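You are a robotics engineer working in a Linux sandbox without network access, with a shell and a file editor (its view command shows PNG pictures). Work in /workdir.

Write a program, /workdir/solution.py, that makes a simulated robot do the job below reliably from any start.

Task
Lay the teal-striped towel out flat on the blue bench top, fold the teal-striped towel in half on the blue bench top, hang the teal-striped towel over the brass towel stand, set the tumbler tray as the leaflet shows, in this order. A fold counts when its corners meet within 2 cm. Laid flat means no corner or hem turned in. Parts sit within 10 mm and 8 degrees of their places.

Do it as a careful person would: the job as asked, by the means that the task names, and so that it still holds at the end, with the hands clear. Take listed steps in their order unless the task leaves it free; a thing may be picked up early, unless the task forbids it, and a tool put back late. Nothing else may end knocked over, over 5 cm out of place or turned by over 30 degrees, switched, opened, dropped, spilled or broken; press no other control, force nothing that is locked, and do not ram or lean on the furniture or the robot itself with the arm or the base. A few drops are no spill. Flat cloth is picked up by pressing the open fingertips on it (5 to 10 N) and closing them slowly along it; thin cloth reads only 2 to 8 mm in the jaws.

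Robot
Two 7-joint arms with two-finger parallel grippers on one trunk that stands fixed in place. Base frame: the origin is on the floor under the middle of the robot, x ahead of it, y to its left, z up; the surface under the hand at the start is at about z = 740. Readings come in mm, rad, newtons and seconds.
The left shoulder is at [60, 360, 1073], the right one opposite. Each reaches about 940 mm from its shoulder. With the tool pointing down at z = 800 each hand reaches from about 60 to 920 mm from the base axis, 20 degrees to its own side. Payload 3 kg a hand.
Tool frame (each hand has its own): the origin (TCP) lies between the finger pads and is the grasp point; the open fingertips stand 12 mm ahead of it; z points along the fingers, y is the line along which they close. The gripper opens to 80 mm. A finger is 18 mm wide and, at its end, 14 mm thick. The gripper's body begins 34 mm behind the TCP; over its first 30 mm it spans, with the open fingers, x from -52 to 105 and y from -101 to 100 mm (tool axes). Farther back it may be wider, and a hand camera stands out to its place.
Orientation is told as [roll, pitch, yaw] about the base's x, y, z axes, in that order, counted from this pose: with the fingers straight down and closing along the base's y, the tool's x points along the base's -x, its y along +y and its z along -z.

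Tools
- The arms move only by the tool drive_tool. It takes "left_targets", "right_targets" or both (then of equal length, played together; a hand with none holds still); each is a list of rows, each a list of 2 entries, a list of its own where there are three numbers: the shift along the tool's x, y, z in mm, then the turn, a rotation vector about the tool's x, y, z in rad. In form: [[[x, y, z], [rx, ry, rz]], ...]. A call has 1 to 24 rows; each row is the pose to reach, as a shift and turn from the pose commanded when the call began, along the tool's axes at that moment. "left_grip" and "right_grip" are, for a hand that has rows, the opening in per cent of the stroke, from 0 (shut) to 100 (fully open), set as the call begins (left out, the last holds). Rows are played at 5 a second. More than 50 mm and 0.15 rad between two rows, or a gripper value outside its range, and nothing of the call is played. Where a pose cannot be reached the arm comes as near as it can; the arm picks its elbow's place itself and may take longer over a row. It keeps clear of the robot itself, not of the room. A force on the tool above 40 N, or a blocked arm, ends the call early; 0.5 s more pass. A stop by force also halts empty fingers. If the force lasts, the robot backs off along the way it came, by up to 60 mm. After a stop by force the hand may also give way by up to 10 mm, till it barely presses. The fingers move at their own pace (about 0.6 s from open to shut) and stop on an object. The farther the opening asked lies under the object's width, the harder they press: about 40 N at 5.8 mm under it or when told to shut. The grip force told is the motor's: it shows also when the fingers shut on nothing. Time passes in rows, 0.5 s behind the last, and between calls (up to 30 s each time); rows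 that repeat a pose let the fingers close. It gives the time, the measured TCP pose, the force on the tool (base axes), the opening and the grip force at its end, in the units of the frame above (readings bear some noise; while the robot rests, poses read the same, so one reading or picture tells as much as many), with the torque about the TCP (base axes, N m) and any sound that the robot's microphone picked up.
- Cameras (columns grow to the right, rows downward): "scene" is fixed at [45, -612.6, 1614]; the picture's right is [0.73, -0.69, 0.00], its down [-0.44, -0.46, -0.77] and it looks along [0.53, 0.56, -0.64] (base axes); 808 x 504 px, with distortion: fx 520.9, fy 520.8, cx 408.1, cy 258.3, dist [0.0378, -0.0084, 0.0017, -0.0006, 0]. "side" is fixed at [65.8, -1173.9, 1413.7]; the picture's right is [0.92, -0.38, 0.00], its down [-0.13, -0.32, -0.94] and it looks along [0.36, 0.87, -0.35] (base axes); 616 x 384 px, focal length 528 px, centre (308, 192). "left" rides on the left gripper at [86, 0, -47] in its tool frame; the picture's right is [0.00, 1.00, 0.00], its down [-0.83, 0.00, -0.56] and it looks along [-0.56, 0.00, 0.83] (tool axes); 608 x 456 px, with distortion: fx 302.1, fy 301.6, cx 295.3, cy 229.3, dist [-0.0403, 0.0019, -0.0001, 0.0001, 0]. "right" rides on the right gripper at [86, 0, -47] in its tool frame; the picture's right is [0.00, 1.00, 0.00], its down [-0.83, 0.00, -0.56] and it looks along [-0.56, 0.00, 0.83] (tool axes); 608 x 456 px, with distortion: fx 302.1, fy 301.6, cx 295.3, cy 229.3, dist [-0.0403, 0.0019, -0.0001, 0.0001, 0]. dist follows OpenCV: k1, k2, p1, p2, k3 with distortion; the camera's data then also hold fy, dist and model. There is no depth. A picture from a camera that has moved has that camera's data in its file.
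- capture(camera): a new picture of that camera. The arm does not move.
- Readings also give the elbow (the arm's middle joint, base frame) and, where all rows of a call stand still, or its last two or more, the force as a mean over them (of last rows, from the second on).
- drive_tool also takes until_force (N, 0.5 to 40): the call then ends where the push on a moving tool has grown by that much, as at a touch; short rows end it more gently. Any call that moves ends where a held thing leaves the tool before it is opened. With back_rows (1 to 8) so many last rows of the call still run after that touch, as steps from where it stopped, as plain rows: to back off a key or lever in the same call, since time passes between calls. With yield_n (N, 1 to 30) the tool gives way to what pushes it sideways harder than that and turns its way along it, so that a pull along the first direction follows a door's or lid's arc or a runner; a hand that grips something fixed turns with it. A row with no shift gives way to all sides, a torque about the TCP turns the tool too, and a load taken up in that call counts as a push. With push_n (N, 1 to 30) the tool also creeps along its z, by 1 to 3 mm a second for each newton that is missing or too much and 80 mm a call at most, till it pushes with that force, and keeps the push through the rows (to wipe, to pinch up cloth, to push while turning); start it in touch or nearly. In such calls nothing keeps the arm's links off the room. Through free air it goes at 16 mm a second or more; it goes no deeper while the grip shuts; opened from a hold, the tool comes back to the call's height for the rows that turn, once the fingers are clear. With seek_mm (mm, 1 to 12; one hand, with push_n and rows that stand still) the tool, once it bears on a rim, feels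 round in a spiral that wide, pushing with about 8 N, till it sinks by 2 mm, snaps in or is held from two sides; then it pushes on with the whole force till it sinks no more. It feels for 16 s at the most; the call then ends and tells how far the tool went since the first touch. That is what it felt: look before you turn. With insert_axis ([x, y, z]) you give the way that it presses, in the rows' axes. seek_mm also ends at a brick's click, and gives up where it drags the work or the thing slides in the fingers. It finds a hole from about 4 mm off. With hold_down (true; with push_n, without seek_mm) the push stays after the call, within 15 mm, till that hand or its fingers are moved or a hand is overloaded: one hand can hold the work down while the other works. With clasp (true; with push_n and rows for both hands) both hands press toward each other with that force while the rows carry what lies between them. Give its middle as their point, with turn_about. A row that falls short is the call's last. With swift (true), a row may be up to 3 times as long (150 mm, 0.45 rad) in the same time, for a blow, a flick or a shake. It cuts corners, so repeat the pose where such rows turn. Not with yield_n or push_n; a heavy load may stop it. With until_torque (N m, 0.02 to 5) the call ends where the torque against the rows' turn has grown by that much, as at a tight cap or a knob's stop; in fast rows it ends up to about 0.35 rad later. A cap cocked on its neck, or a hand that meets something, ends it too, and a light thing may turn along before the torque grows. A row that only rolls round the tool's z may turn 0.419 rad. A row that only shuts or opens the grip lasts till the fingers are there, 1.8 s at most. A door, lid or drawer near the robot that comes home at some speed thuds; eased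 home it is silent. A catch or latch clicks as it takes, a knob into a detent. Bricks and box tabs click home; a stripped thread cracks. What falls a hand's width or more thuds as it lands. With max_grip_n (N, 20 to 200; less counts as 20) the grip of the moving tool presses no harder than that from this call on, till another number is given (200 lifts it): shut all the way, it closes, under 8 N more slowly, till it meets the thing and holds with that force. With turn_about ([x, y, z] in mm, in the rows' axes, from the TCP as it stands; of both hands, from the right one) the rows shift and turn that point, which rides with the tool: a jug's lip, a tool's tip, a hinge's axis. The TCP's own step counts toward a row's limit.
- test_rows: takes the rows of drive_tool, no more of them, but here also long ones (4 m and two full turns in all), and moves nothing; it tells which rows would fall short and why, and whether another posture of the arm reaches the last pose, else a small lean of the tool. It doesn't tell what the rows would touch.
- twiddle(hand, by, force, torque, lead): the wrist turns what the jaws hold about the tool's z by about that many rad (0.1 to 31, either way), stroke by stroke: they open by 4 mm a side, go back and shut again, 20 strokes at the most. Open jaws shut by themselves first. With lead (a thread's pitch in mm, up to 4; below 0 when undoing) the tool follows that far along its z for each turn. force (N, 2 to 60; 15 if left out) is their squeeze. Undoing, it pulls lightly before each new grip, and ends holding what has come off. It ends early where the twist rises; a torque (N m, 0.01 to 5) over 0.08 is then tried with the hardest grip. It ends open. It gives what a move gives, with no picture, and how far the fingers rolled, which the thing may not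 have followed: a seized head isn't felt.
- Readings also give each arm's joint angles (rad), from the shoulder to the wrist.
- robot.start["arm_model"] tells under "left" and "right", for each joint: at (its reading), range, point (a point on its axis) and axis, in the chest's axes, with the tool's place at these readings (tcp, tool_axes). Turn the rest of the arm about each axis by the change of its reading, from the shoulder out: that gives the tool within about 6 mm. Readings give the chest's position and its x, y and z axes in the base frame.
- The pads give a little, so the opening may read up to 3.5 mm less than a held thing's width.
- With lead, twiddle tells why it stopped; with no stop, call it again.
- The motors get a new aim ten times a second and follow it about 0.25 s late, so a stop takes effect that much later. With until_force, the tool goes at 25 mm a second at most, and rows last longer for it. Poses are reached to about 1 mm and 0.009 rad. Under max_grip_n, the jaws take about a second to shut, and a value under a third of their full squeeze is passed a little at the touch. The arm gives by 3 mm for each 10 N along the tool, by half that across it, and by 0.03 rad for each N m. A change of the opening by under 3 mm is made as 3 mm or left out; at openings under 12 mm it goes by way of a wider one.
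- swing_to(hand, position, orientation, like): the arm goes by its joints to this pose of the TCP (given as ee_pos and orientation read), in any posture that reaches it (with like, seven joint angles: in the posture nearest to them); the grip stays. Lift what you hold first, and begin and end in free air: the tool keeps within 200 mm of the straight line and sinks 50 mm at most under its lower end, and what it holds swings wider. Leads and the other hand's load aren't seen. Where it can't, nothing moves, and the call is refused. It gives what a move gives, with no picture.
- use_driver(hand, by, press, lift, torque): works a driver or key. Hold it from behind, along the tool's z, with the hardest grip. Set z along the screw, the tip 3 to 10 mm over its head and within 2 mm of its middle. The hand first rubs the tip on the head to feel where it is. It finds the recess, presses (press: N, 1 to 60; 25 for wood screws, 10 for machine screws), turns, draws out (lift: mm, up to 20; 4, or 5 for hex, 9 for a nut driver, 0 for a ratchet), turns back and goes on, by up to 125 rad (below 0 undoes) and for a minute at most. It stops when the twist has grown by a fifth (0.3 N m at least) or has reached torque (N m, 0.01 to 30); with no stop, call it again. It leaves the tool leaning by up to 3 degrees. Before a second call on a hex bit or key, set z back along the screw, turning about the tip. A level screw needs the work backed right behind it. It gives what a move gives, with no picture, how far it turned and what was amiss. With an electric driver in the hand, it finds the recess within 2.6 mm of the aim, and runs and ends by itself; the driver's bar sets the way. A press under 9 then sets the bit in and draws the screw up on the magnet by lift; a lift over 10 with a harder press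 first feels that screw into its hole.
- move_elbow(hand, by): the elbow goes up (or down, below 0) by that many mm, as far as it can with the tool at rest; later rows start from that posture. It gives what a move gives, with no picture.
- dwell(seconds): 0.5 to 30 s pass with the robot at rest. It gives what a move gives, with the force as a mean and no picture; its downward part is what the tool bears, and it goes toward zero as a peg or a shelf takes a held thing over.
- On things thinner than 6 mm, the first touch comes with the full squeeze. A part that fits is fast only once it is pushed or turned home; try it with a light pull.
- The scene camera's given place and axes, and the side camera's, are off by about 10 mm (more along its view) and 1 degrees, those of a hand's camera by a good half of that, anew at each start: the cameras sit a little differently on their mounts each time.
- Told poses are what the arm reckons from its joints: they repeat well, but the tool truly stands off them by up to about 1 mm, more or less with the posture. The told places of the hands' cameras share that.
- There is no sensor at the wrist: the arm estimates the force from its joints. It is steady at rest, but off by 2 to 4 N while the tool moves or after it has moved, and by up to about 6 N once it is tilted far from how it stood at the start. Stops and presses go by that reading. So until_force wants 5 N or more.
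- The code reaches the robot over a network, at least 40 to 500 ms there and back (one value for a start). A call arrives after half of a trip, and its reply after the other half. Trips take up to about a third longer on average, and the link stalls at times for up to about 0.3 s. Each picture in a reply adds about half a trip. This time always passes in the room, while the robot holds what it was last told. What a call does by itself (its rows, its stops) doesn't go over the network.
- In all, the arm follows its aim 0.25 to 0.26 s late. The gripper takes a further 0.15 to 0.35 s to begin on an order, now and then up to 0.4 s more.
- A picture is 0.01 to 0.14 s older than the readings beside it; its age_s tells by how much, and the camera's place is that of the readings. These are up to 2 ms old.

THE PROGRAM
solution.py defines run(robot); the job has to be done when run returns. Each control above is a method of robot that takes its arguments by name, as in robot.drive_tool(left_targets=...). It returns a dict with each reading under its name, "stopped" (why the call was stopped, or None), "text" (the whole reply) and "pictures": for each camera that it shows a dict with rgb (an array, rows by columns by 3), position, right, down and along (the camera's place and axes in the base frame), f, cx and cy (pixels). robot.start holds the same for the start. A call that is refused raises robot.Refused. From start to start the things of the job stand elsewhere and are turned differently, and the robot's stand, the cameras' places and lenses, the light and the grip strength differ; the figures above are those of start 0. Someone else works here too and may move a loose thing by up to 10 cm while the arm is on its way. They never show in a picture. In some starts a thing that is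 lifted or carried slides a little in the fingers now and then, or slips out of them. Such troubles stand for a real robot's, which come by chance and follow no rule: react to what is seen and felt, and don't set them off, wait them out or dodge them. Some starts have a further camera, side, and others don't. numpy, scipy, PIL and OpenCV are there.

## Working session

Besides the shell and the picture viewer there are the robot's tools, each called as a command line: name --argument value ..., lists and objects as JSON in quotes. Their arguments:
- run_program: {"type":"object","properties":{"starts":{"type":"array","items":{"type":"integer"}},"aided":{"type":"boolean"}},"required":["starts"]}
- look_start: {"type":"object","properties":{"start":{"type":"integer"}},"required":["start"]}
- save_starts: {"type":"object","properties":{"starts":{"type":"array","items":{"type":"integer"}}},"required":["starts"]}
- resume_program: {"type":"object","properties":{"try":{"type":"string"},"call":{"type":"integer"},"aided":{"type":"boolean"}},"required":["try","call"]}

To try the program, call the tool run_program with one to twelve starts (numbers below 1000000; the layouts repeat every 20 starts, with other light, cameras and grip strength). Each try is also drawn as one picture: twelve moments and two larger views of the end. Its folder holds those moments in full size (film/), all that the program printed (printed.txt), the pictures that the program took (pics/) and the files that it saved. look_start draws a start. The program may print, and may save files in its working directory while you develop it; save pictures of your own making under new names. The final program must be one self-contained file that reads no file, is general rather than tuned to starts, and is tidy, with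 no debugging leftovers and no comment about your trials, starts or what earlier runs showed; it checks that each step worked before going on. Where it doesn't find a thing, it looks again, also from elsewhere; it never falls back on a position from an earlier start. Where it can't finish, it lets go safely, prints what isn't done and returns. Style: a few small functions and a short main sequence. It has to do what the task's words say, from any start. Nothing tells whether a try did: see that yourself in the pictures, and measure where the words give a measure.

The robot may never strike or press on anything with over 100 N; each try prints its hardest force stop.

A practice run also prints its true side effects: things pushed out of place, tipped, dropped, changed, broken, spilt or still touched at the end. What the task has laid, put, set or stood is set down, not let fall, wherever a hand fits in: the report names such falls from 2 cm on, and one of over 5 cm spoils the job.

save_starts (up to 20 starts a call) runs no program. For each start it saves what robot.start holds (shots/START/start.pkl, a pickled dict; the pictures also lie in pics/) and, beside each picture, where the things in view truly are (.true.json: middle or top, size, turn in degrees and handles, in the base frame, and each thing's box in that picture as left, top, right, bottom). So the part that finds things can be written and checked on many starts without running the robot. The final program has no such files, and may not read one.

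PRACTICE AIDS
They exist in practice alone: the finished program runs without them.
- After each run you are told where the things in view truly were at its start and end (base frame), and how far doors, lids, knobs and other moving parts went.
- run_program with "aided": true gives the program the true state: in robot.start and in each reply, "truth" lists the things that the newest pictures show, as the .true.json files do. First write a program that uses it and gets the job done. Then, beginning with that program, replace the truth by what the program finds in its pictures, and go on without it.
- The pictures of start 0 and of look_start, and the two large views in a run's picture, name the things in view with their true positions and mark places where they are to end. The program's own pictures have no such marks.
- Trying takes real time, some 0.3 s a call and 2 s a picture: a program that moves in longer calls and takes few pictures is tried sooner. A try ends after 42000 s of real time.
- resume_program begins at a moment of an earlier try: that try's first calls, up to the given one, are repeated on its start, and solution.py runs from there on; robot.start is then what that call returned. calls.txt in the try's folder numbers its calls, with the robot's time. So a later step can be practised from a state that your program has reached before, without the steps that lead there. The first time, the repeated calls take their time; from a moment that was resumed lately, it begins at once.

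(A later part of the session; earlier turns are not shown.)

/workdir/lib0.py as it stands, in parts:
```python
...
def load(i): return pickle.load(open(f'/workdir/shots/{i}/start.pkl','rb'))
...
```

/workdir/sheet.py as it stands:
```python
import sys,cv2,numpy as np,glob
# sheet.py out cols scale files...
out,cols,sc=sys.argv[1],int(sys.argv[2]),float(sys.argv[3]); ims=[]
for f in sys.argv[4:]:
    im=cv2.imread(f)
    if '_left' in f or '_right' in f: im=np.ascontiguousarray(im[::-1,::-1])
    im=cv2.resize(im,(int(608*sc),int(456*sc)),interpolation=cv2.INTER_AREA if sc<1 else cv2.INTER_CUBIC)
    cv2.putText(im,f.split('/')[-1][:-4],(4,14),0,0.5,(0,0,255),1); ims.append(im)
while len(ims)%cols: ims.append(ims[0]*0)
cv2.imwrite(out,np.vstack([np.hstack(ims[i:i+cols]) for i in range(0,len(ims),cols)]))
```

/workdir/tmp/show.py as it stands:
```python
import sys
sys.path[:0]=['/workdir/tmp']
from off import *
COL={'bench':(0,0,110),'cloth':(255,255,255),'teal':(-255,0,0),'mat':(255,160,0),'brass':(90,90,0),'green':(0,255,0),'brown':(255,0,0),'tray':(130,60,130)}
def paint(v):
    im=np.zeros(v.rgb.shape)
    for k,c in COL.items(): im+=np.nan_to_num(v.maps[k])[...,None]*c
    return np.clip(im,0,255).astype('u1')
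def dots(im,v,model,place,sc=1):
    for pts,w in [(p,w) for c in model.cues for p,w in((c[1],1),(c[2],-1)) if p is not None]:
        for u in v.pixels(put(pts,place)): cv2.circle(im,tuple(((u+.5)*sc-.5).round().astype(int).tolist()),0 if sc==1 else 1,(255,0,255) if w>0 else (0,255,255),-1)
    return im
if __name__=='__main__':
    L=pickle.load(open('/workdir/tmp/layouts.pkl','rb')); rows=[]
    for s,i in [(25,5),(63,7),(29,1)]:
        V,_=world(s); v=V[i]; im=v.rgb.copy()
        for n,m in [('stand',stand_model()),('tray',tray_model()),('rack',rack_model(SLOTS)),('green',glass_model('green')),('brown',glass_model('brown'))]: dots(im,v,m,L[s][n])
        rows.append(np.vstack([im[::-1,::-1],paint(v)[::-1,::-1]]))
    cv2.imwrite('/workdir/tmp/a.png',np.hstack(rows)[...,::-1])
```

View /workdir/runs/018_start3/film.png

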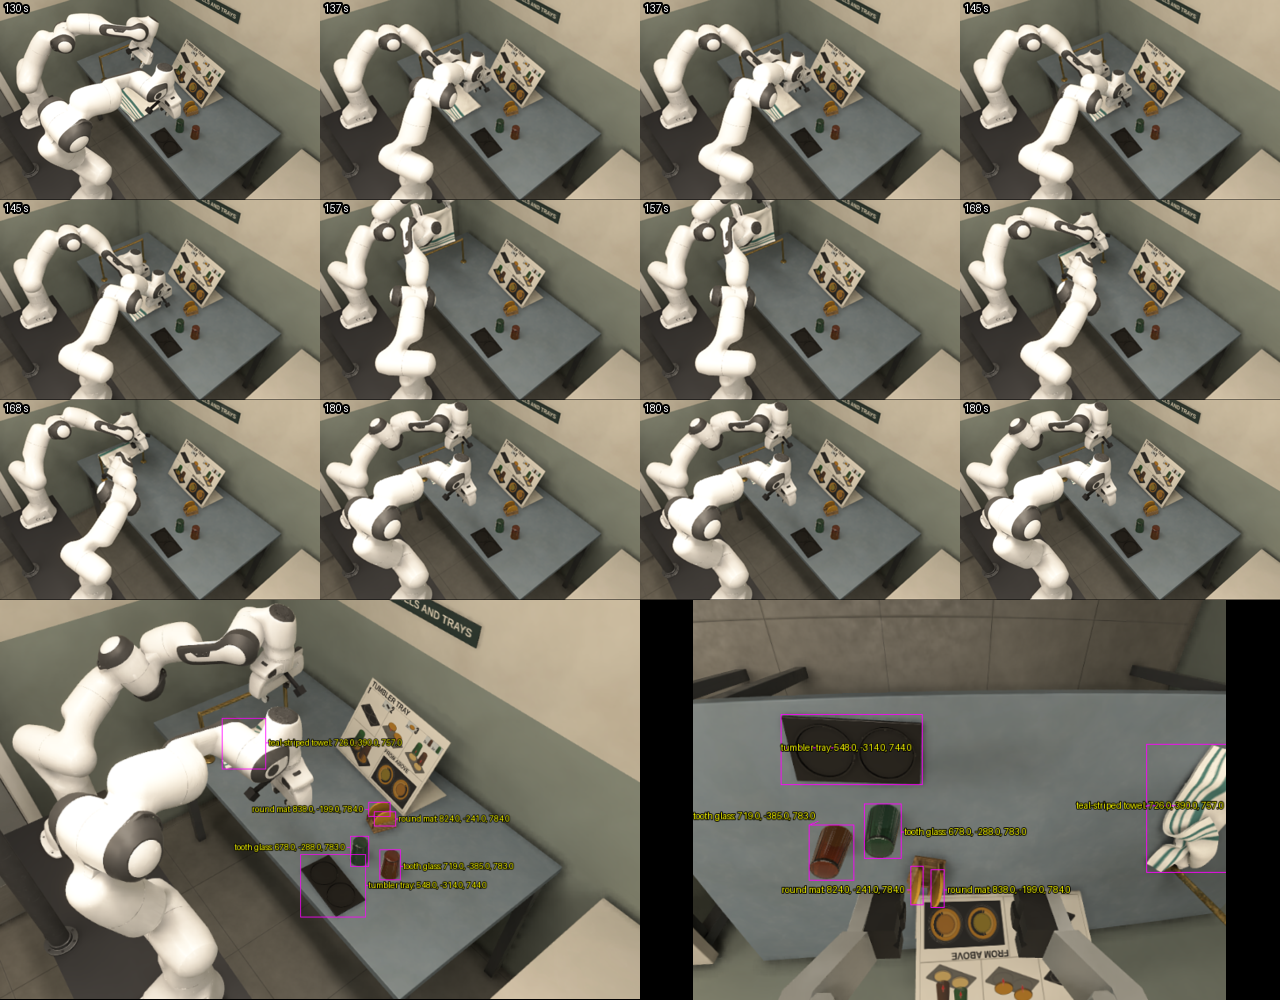

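```bash
cd /workdir; python3 -c "
import pickle,numpy as np
np.set_printoptions(precision=0,suppress=True,linewidth=200)
L=pickle.load(open('tmp/layouts.pkl','rb'))
for s in sorted(L,key=lambda s:s%20):
    d=L[s]; print(s%20,d['front'],'leaf',d['leaf'][0],round(d['leaf'][1]),*[n+' '+str(d[n]) for n in ('stand','tray','rack')],d['green'][:2],d['brown'][:2])
"; python3 tmp/corn.py; sed -n '/^def run/,$p' runs/011_start3/solution.py; sed -n '/^def run/,$p' runs/008_start3/solution.py; sed -n '/^def run/,$p' runs/012_start3/solution.py
```

```text
0 266 leaf [657.  15.  -2.] 217 stand [508. 411.  -1.] tray [ 406. -219.   98.] rack [ 557. -203.   -4.] [ 538. -312.] [ 702. -356.]
1 364 leaf [ 799. -119.   -0.] 212 stand [609. 411.  -0.] tray [ 479. -162.   85.] rack [ 718. -202.   20.] [ 738. -303.] [ 656. -332.]
2 316 leaf [756. -27.   1.] 210 stand [559. 360.  -0.] tray [ 424. -335.   80.] rack [ 686. -342.   -0.] [ 565. -385.] [ 661. -440.]
3 466 leaf [929. -37.  -6.] 210 stand [710. 409.   0.] tray [ 549. -314.   85.] rack [ 831. -221.  -18.] [ 677. -289.] [ 719. -386.]
3 466 leaf [930. -32.  -6.] 221 stand [710. 410.   0.] tray [ 549. -313.   85.] rack [ 831. -219.  -19.] [ 676. -289.] [ 719. -384.]
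3 464 leaf [926. -35.  -6.] 215 stand [710. 410.  -0.] tray [ 547. -312.   85.] rack [ 829. -218.  -18.] [ 675. -287.] [ 716. -383.]
4 314 leaf [792. -43.   0.] 220 stand [560. 459.   0.] tray [ 429. -275.   84.] rack [ 601. -228.   19.] [ 562. -377.] [ 699. -378.]
5 218 leaf [ 608. -170.    5.] 222 stand [457. 260.  -1.] tray [ 321. -376.   85.] rack [ 450. -353.   29.] [ 351. -561.] [ 625. -445.]
6 214 leaf [ 611. -104.  -14.] 225 stand [458. 262.  -1.] tray [ 329. -586.   69.] rack [ 396. -346.  -18.] [ 465. -537.] [ 641. -543.]
7 266 leaf [711. -55.  10.] 217 stand [507. 360.  -1.] tray [ 391. -383.   99.] rack [ 596. -273.   19.] [ 522. -415.] [ 711. -423.]
8 216 leaf [ 633. -167.   -6.] 221 stand [456. 361.  -1.] tray [ 334. -439.   74.] rack [ 527. -283.  -30.] [ 466. -458.] [ 601. -480.]
9 216 leaf [615. -31.  -0.] 220 stand [463. 460.   2.] tray [ 305. -293.   84.] rack [ 524. -101.  -27.] [ 438. -308.] [ 631. -360.]
10 216 leaf [ 672. -265.   -6.] 222 stand [461. 262.  -0.] tray [ 309. -568.  105.] rack [ 531. -371.    7.] [ 522. -463.] [ 568. -575.]
11 216 leaf [ 651. -144.    9.] 221 stand [457. 461.  -2.] tray [ 307. -230.   88.] rack [ 485. -129.   23.] [ 518. -255.] [ 501. -357.]
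12 316 leaf [663. -85.   4.] 223 stand [559. 460.  -1.] tray [ 407. -258.   85.] rack [ 552. -162.  -23.] [ 589. -267.] [ 685. -383.]
13 368 leaf [805. -58. -12.] 229 stand [609. 411.  -0.] tray [ 468. -296.   55.] rack [ 628. -200.    0.] [ 651. -302.] [ 692. -407.]
14 366 leaf [784.   1.   7.] 217 stand [609. 410.  -0.] tray [ 455. -319.  103.] rack [ 676. -244.   22.] [ 612. -421.] [ 726. -403.]
15 316 leaf [ 715. -224.    0.] 207 stand [557. 360.  -0.] tray [ 424. -277.  102.] rack [ 623. -314.   -8.] [ 564. -488.] [ 659. -411.]
16 266 leaf [705.  27. -11.] 224 stand [508. 411.  -1.] tray [ 382. -366.   73.] rack [ 595. -195.  -19.] [ 632. -310.] [ 585. -423.]
17 316 leaf [716.  40. -12.] 221 stand [561. 456.   1.] tray [ 428. -152.   70.] rack [ 573. -201.   -2.] [ 477. -335.] [ 735. -372.]
18 266 leaf [685. -54. -18.] 217 stand [507. 411.  -1.] tray [ 386. -281.   79.] rack [ 551. -215.  -12.] [ 519. -350.] [ 626. -417.]
19 216 leaf [ 658. -310.   -6.] 218 stand [457. 310.  -1.] tray [ 342. -442.   95.] rack [ 483. -307.   -1.] [ 451. -444.] [ 586. -483.]
83 +1:0.75/0.85@-103,152,-101 +1:0.44/-0.02@-155,-31,34 +1:0.43/-0.44@-32,129,-137 -1:0.58/0.16@-145,-43,52 -1:0.44/-0.05@-119,150,-74 -1:0.44/-0.40@-21,123,-90
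20 +1:0.73/0.78@-24,147,-96 +1:0.46/-0.50@62,126,-128 +1:0.43/-0.00@135,81,-173 -1:0.71/0.59@-52,-46,58 -1:0.47/-0.32@72,124,-74 -1:0.47/-0.32@-10,142,-76
21 +1:0.79/0.62@-24,81,-95 +1:0.46/-0.47@47,51,-140 +1:0.39/-0.11@3,-129,7 -1:0.48/-0.37@70,41,-87 -1:0.48/-0.11@-22,-113,108 -1:0.47/-0.47@-18,75,-78
22 +1:0.82/0.77@-135,122,-81 +1:0.48/0.35@-53,-76,108 +1:0.44/-0.46@-58,127,-108 -1:0.71/0.45@-70,-79,90 -1:0.48/0.11@-31,127,-83 -1:0.44/0.03@-152,116,-59
24 +1:0.84/0.84@-75,83,-73 +1:0.44/-0.47@32,-110,44 +1:0.44/-0.47@11,98,-102 -1:0.82/0.45@-2,-118,88 -1:0.46/-0.36@-62,83,-54 -1:0.42/0.00@-47,-8,97
25 +1:0.83/0.80@-70,71,-90 +1:0.46/-0.40@100,49,-129 +1:0.45/-0.56@45,60,-119 -1:0.77/0.40@155,30,-129 -1:0.49/-0.49@-22,66,-69 -1:0.48/-0.01@-86,67,-67
26 +1:0.74/0.57@-74,157,-102 +1:0.49/0.02@67,38,88 +1:0.43/0.22@3,121,-141 -1:0.63/0.15@-112,-49,63 -1:0.52/-0.24@17,109,-115 -1:0.51/0.02@89,37,93
27 +1:0.73/0.87@8,120,-125 +1:0.46/-0.46@60,74,-156 +1:0.40/-0.14@100,38,-157 -1:0.74/-0.02@-57,-65,69 -1:0.47/0.00@-35,39,55 -1:0.45/-0.41@14,111,-101
28 +1:0.76/0.86@-52,88,-100 +1:0.53/0.00@108,-29,78 +1:0.49/0.05@-96,-96,42 -1:0.70/0.50@-81,-107,63 -1:0.52/-0.29@45,52,-105 -1:0.45/-0.44@-9,76,-82
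29 +1:0.57/-0.30@-67,74,-104 +1:0.48/-0.16@-17,85,-98 +1:0.41/-0.07@135,86,-129 -1:0.75/0.30@130,91,-111 -1:0.72/0.12@-33,-138,87 -1:0.41/-0.02@76,35,130
30 +1:0.76/0.59@-102,122,-79 +1:0.47/-0.32@-16,126,-107 +1:0.38/0.09@-67,-71,68 -1:0.70/0.48@-56,-73,82 -1:0.47/-0.37@-95,119,-60 -1:0.45/0.15@-1,128,-70
31 +1:0.70/0.60@-85,166,-101 +1:0.46/0.03@-140,-14,30 +1:0.44/-0.08@-15,135,-141 -1:0.71/0.43@-131,-25,53 -1:0.43/-0.25@-82,162,-79 -1:0.40/0.00@-103,71,73
32 +1:0.80/0.69@-58,70,-82 +1:0.43/0.04@-9,-128,74 +1:0.43/-0.21@37,74,-109 -1:0.62/-0.13@11,-129,94 -1:0.48/-0.38@26,74,-56 -1:0.44/-0.02@-73,63,-58
33 +1:0.79/0.85@-123,129,-85 +1:0.47/-0.29@-36,119,-123 +1:0.44/-0.02@-116,-59,49 -1:0.70/0.28@-101,-69,70 -1:0.46/-0.41@-41,119,-70 -1:0.45/-0.05@-138,124,-60
34 +1:0.89/0.82@-102,107,-98 +1:0.46/-0.55@-34,84,-137 +1:0.40/-0.08@-142,-86,40 -1:0.83/0.66@-134,-94,62 -1:0.50/0.00@-46,-105,148 -1:0.46/0.00@-118,14,78
35 +1:0.75/0.11@-19,104,-108 +1:0.45/-0.57@40,69,-138 +1:0.44/0.08@100,18,-165 -1:0.56/-0.01@-92,-91,69 -1:0.46/-0.56@74,47,-110 -1:0.45/-0.07@-35,104,-91
36 +1:0.67/0.52@-18,78,-114 +1:0.47/0.00@-91,-106,38 +1:0.39/-0.39@48,36,-147 -1:0.65/-0.06@-77,-119,55 -1:0.46/-0.28@59,29,-104 -1:0.43/0.04@-53,-9,62
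37 +1:0.80/0.72@-88,82,-82 +1:0.45/-0.48@-27,83,-109 +1:0.40/0.00@-69,-35,-40 -1:0.61/-0.24@-30,-119,89 -1:0.49/-0.39@-13,86,-56 -1:0.47/-0.02@-105,75,-60
38 +1:0.69/0.28@96,-2,79 +1:0.67/0.53@-84,55,-82 +1:0.47/-0.41@-16,51,-119 -1:0.66/0.26@-65,-142,67 -1:0.48/-0.42@19,45,-91 -1:0.45/-0.30@-61,53,-66
39 +1:0.78/0.63@-82,151,-91 +1:0.44/-0.33@2,137,-122 +1:0.43/0.03@-94,-49,43 -1:0.70/0.22@-79,-59,64 -1:0.47/-0.24@-73,147,-72 -1:0.47/0.20@23,133,-92
0.14626598358154297
def run(robot):
    b=Bot(robot)
    b.path({'left':[([620,250,900],tool(0))]})
    pinch3(b,'left',[620,250],tool(0))
    b.path({'left':[([620,255,764],None),([620,315,764],None)]},step=20)
    b.path({'left':[([620,315,764],None),([620,325,764],None),([620,335,764],None)]},grips={'left':36})
    b.path({'left':[([620,250,900],None),([620,120,1000],tool(-90)),([640,50,950],tool(-180,25))],'right':[(None,None),([510,-200,1000],tool(0)),([510,-176,900],tool(0))]})
    c=corners(b)
    ok=[]
    for tr,tl in [(0,0),(0,10),(-10,10),(-20,10),(-20,20),(0,20)]:
        Rr,Rl=tool(0,tr),tool(-180,tl); pr,pl=tipose(c[0]+[22,22,0],Rr),tipose(c[1]+[-22,22,0],Rl)
        t=test(b,{'left':[(pl-Rl[:,2]*80,Rl),(pl,Rl)],'right':[(pr-Rr[:,2]*80,Rr),(pr,Rr)]}); print(tr,tl,t)
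        if 'short' not in t: ok.append((tr,tl))
    tr,tl=(-20,20) if (-20,20) in ok or not ok else ok[-1]
    pinch3(b,'right',c[0]+[22,22,0],tool(0,tr)); b.snap('right')
    pinch3(b,'left',c[1]+[-22,22,0],tool(-180,tl)); b.snap('left')
    if min(b.width('left'),b.width('right'))<1.5: return
    pl,pr=b.pos('left'),b.pos('right'); sep=np.linalg.norm((pl-pr)[:2]); print('sep',sep)
    pts=[]
    for a,z,cx,cy,t in [(0,860,590,-70,20),(20,1020,560,0,10),(55,1170,530,60,0),(90,1215,510,100,0)]:
        d=np.array([np.cos(np.radians(a)),np.sin(np.radians(a)),0])*240/2; m=np.array([cx,cy,z])
        pts.append(((m+d,tool(-180+a,t)),(m-d,tool(a,-t))))
    go(b,pts,step=30,hold=3); st(b,'left'); st(b,'right'); corners(b); b.snap('left'); b.snap('right')
    go(b,[both(b,490,1210,100,252),both(b,520,1185,100,252),both(b,755,980,100,252)],step=20); c=corners(b); st(b,'left'); st(b,'right')
    go(b,[both(b,700,935,100,252),both(b,600,860,100,252)],step=20); c=corners(b); b.snap('left'); b.snap('right')
    x0=(c[2,0]+c[3,0])/2; y0=(c[2,1]+c[3,1])/2
    go(b,[both(b,x0+45,795,y0,252),both(b,x0+22,768,y0,252)],step=15); c=corners(b); b.snap('left'); b.snap('right'); st(b,'left'); st(b,'right')
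    go(b,[both(b,x0+22,768,y0,252),both(b,x0+22,768,y0,252),both(b,x0+16,768,y0,252),both(b,x0+16,768,y0,252)],grips={'left':30,'right':30}); b.snap('left'); b.snap('right')
    go(b,[both(b,x0+16,860,y0,252)],step=30); corners(b)
    b.path({'left':[look_pose([620,100,740],400,0,5)],'right':[([500,-350,1100],tool(0))]},grips={'left':80})
    corners(b,'left')
def run(robot):
    b=Bot(robot)
    yc=40
    go(b,[both(b,800,1100,yc),both(b,800,1010,yc)],step=30,hold=2); st(b,'left'); st(b,'right')
    go(b,[both(b,760,985,yc),both(b,650,880,yc)],step=20); b.snap('side')
    go(b,[both(b,540,785,yc),both(b,515,775,yc)],step=20); b.snap('left'); b.snap('right')
    go(b,[both(b,522,757,yc)],step=10); st(b,'left'); st(b,'right'); b.snap('left'); b.snap('right')
    go(b,[both(b,522,757,yc)],grips={'left':40,'right':34},hold=3); b.snap('left'); b.snap('right')
    go(b,[both(b,522,850,yc)],step=30)
    b.path({'left':[look_pose([640,100,740],450,0,5)],'right':[([500,-350,1100],tool(0))]},grips={'left':80})
    b.snap('left','a'); print(towel_truth(b))
def run(robot):
    b=Bot(robot)
    p=b.snap('left')
    pinch3(b,'left',[682,81],tool(-90),opening=40,zt=744); b.snap('left')
    b.path({'left':[([682,81,790],None),([650,100,1030],None)]},step=30,hold=2); st(b,'left'); corners(b); b.snap('left')
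    ys=410; xr=717
    b.path({'left':[([690,250,1230],tool(-45)),([xr,ys+70,1230],tool(0)),([xr,ys+45,1085],tool(0))]},hold=2); corners(b)
    b.path({'left':[([xr,ys-10,1075],tool(0,0,10)),([xr,ys-80,1030],tool(0,0,25))]},step=15); corners(b)
    b.path({'left':[([xr,ys-108,950],tool(0,0,40)),([xr,ys-80,880],tool(0,0,48))]},step=15); corners(b); st(b,'left'); b.snap('left')
    b.move('left',grip=30,hold=3); b.path({'left':[([xr,ys-140,910],None),([xr-50,ys-200,1100],tool(0))]}); corners(b); b.snap('scene')
    # tray
    h='right'; u=np.array([np.cos(np.radians(85)),np.sin(np.radians(85)),0]); C=np.array([548,-314,746.])
    for m,ring in [([824,-241],C+47*u),([838,-199],C-47*u)]:
        R=tool(-18); b.path({h:[([m[0]-30,m[1],920],R),([m[0],m[1],860],R),([m[0],m[1],818],R)]},grips={h:24}); st(b,h)
        b.move(h,grip=0,hold=3,max_grip_n=30); st(b,h); b.snap(h)
        R=tool(-5,0,43); z=R[:,2]; tcp=ring+u*37+[0,0,2.2]-z*72
        b.path({h:[([m[0],m[1],880],None),([m[0]-40,m[1],930],None),(tcp+[0,0,130],R),(tcp+[0,0,8],R)]}); st(b,h); b.snap(h)
        b.move(h,tcp+[0,0,-4],until_force=5,step=4); st(b,h); print('aim',tcp); b.snap(h)
        b.move(h,b.pos(h)+[0,0,1.5],grip=40,hold=2); b.move(h,grip=76,hold=2); b.snap(h); print(things(b,'mat')); st(b,h)
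        b.path({h:[(b.pos(h)-u*22,None),(b.pos(h)-u*50+[0,0,60],None)]},step=8); b.snap(h); print(things(b,'mat'))
        b.path({h:[(b.pos(h)+[0,0,80],None),([600,-300,950],tool(0))]})
    for g,ring in [([678,-288],C+47*u),([719,-385],C-47*u)]:
        R=tool(85); b.path({h:[([g[0],g[1],900],R),([g[0],g[1],803],R)]},grips={h:80}); st(b,h)
        b.move(h,grip=0,hold=3,max_grip_n=25); st(b,h); b.snap(h)
        b.path({h:[([g[0],g[1],920],R),([ring[0],ring[1],920],R),([ring[0],ring[1],822],R)]}); st(b,h)
        b.move(h,[ring[0],ring[1],808],until_force=6,step=4); st(b,h)
        b.move(h,grip=80,hold=3); b.move(h,b.pos(h)+[0,0,100])
    b.move(h,*look_pose(C,300,0,20)); b.snap(h)
```

View /workdir/tmp/a.png

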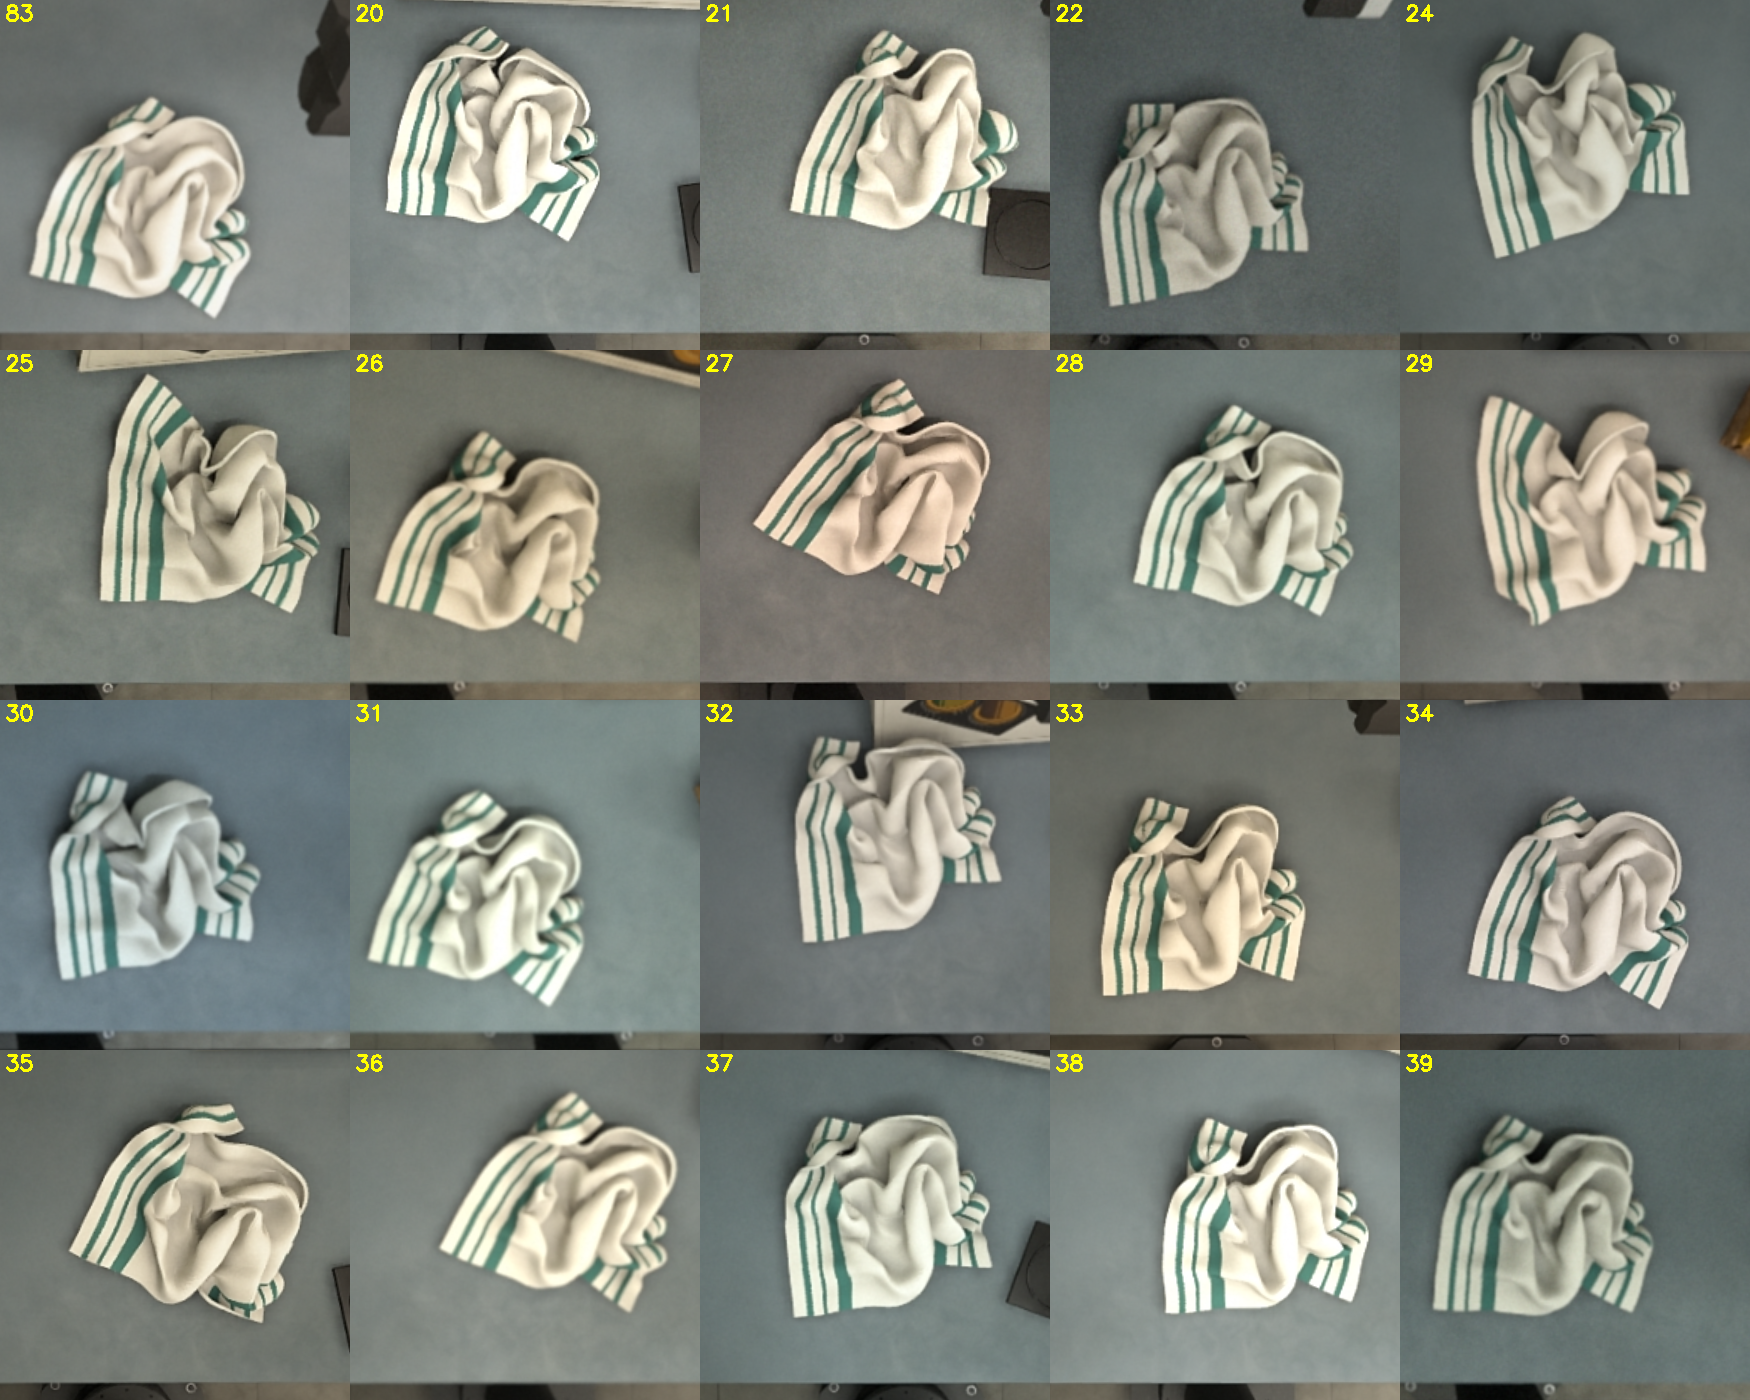

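```bash
cd /workdir; python3 sheet.py tmp/b.png 3 0.9 runs/018_start3/pics/{123,127,131,136,140,142}_side.png; python3 -c "
import pickle
d=pickle.load(open('shots/0/start.pkl','rb'))
print(d.keys()); print(d['arm_model']); print(d['text'])"; cat runs/018_start3/calls.txt | tail -40 | cut -c1-200
```

```text
dict_keys(['stopped', 'text', 'time_s', 'left_ee_pos', 'left_orientation', 'left_contact_force', 'left_torque', 'left_width', 'left_gripper_force', 'left_joint angles', 'left_elbow', 'right_ee_pos', 'right_orientation', 'right_contact_force', 'right_torque', 'right_width', 'right_gripper_force', 'right_joint angles', 'right_elbow', 'chest position', 'chest axes', 'pictures', 'arm_model'])
{'left': {'at': [0.28623, 0.1761, 0.09983, 1.59017, -0.01745, 1.37584, 0.38938], 'range': [[-2.86234, 2.86234], [-1.72788, 1.72788], [-2.86234, 2.86234], [0.10472, 3.03687], [-2.86234, 2.86234], [-0.57596, 3.12414], [-3.64774, 2.07694]], 'point': [[60.0, 360.0, 0.0], [60.0, 360.0, 0.0], [113.1, 344.4, 311.1], [188.3, 313.7, 296.7], [552.4, 166.5, 303.4], [552.4, 166.5, 303.4], [633.9, 133.2, 196.4]], 'axis': [[0.0, 0.0, -1.0], [0.2823, 0.9593, 0.0], [-0.1681, 0.0495, -0.9845], [0.375, 0.9269, -0.0175], [-0.9082, 0.3711, 0.1934], [0.3782, 0.9257, -0.0004], [-0.0002, 0.0005, 1.0]], 'slides': [False, False, False, False, False, False, False], 'tcp': [633.9, 133.1, 96.4], 'tool_axes': [[-1.0, -0.0016, -0.0002], [-0.0016, 1.0, -0.0005], [0.0002, -0.0005, -1.0]]}, 'right': {'at': [0.00733, -0.40247, 0.07732, 2.1485, 0.03019, 1.39504, 0.07348], 'range': [[-2.86234, 2.86234], [-1.72788, 1.72788], [-2.86234, 2.86234], [0.10472, 3.03687], [-2.86234, 2.86234], [-0.57596, 3.12414], [-3.64774, 2.07694]], 'point': [[60.0, -360.0, 0.0], [60.0, -360.0, 0.0], [-63.8, -360.9, 290.8], [11.9, -354.0,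 323.0], [403.2, -322.8, 336.8], [403.2, -322.8, 336.8], [490.9, -316.4, 229.8]], 'axis': [[0.0, 0.0, 1.0], [-0.0073, 1.0, 0.0], [-0.3916, -0.0028, 0.9201], [-0.0783, 0.9965, -0.0303], [0.9819, 0.0718, -0.1753], [-0.0731, 0.9973, -0.0004], [-0.0005, -0.0005, -1.0]], 'slides': [False, False, False, False, False, False, False], 'tcp': [490.8, -316.5, 129.8], 'tool_axes': [[-1.0, 0.0004, 0.0005], [0.0004, 1.0, -0.0005], [-0.0005, -0.0005, -1.0]]}}
time_s: 0.0
left_ee_pos: [634.1, 133.1, 1169.3]
left_orientation: [0.0, 0.0, 0.002]
left_contact_force: [0.0, 0.0, 0.0]
left_torque: [0.0, 0.0, 0.0]
left_width: 80.0
left_gripper_force: 0.1
left_joint angles: [0.286, 0.176, 0.099, 1.59, -0.017, 1.375, 0.389]
left_elbow: [187.9, 314.0, 1369.8]
right_ee_pos: [490.9, -316.5, 1203.0]
right_orientation: [0.0, 0.0, 0.0]
right_contact_force: [0.0, 0.0, 0.0]
right_torque: [0.0, 0.0, 0.0]
right_width: 80.0
right_gripper_force: 0.0
right_joint angles: [0.007, -0.403, 0.077, 2.149, 0.03, 1.395, 0.073]
right_elbow: [12.1, -354.1, 1395.9]
chest position: [0.1, 0.1, 1072.9]
chest axes: [[1.0, 0.0, 0.0], [0.0, 1.0, 0.0], [0.0, 0.0, 1.0]]
77 120.7 s capture
78 121.1 s capture
79 122.9 s drive_tool
80 123.2 s capture
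81 123.7 s capture
82 125.4 s drive_tool
83 125.7 s capture
84 129.9 s drive_tool
85 130.2 s capture
86 133.7 s drive_tool
87 135.4 s drive_tool
88 136.8 s drive_tool
89 139.2 s drive_tool
90 139.5 s capture
91 142.0 s drive_tool
92 143.5 s drive_tool
93 145.4 s drive_tool
94 145.9 s capture
95 149.8 s drive_tool
96 150.1 s capture
97 157.1 s drive_tool
98 159.1 s drive_tool
99 159.4 s capture
100 159.8 s capture
101 160.3 s capture
102 162.9 s drive_tool
103 163.2 s capture
104 163.7 s capture
105 164.1 s capture
106 168.1 s drive_tool
107 168.4 s capture
108 168.8 s capture
109 169.3 s capture
110 170.7 s drive_tool
111 170.9 s capture
112 174.8 s drive_tool
113 175.2 s capture
114 175.7 s capture
115 179.7 s drive_tool
116 180.0 s capture
```

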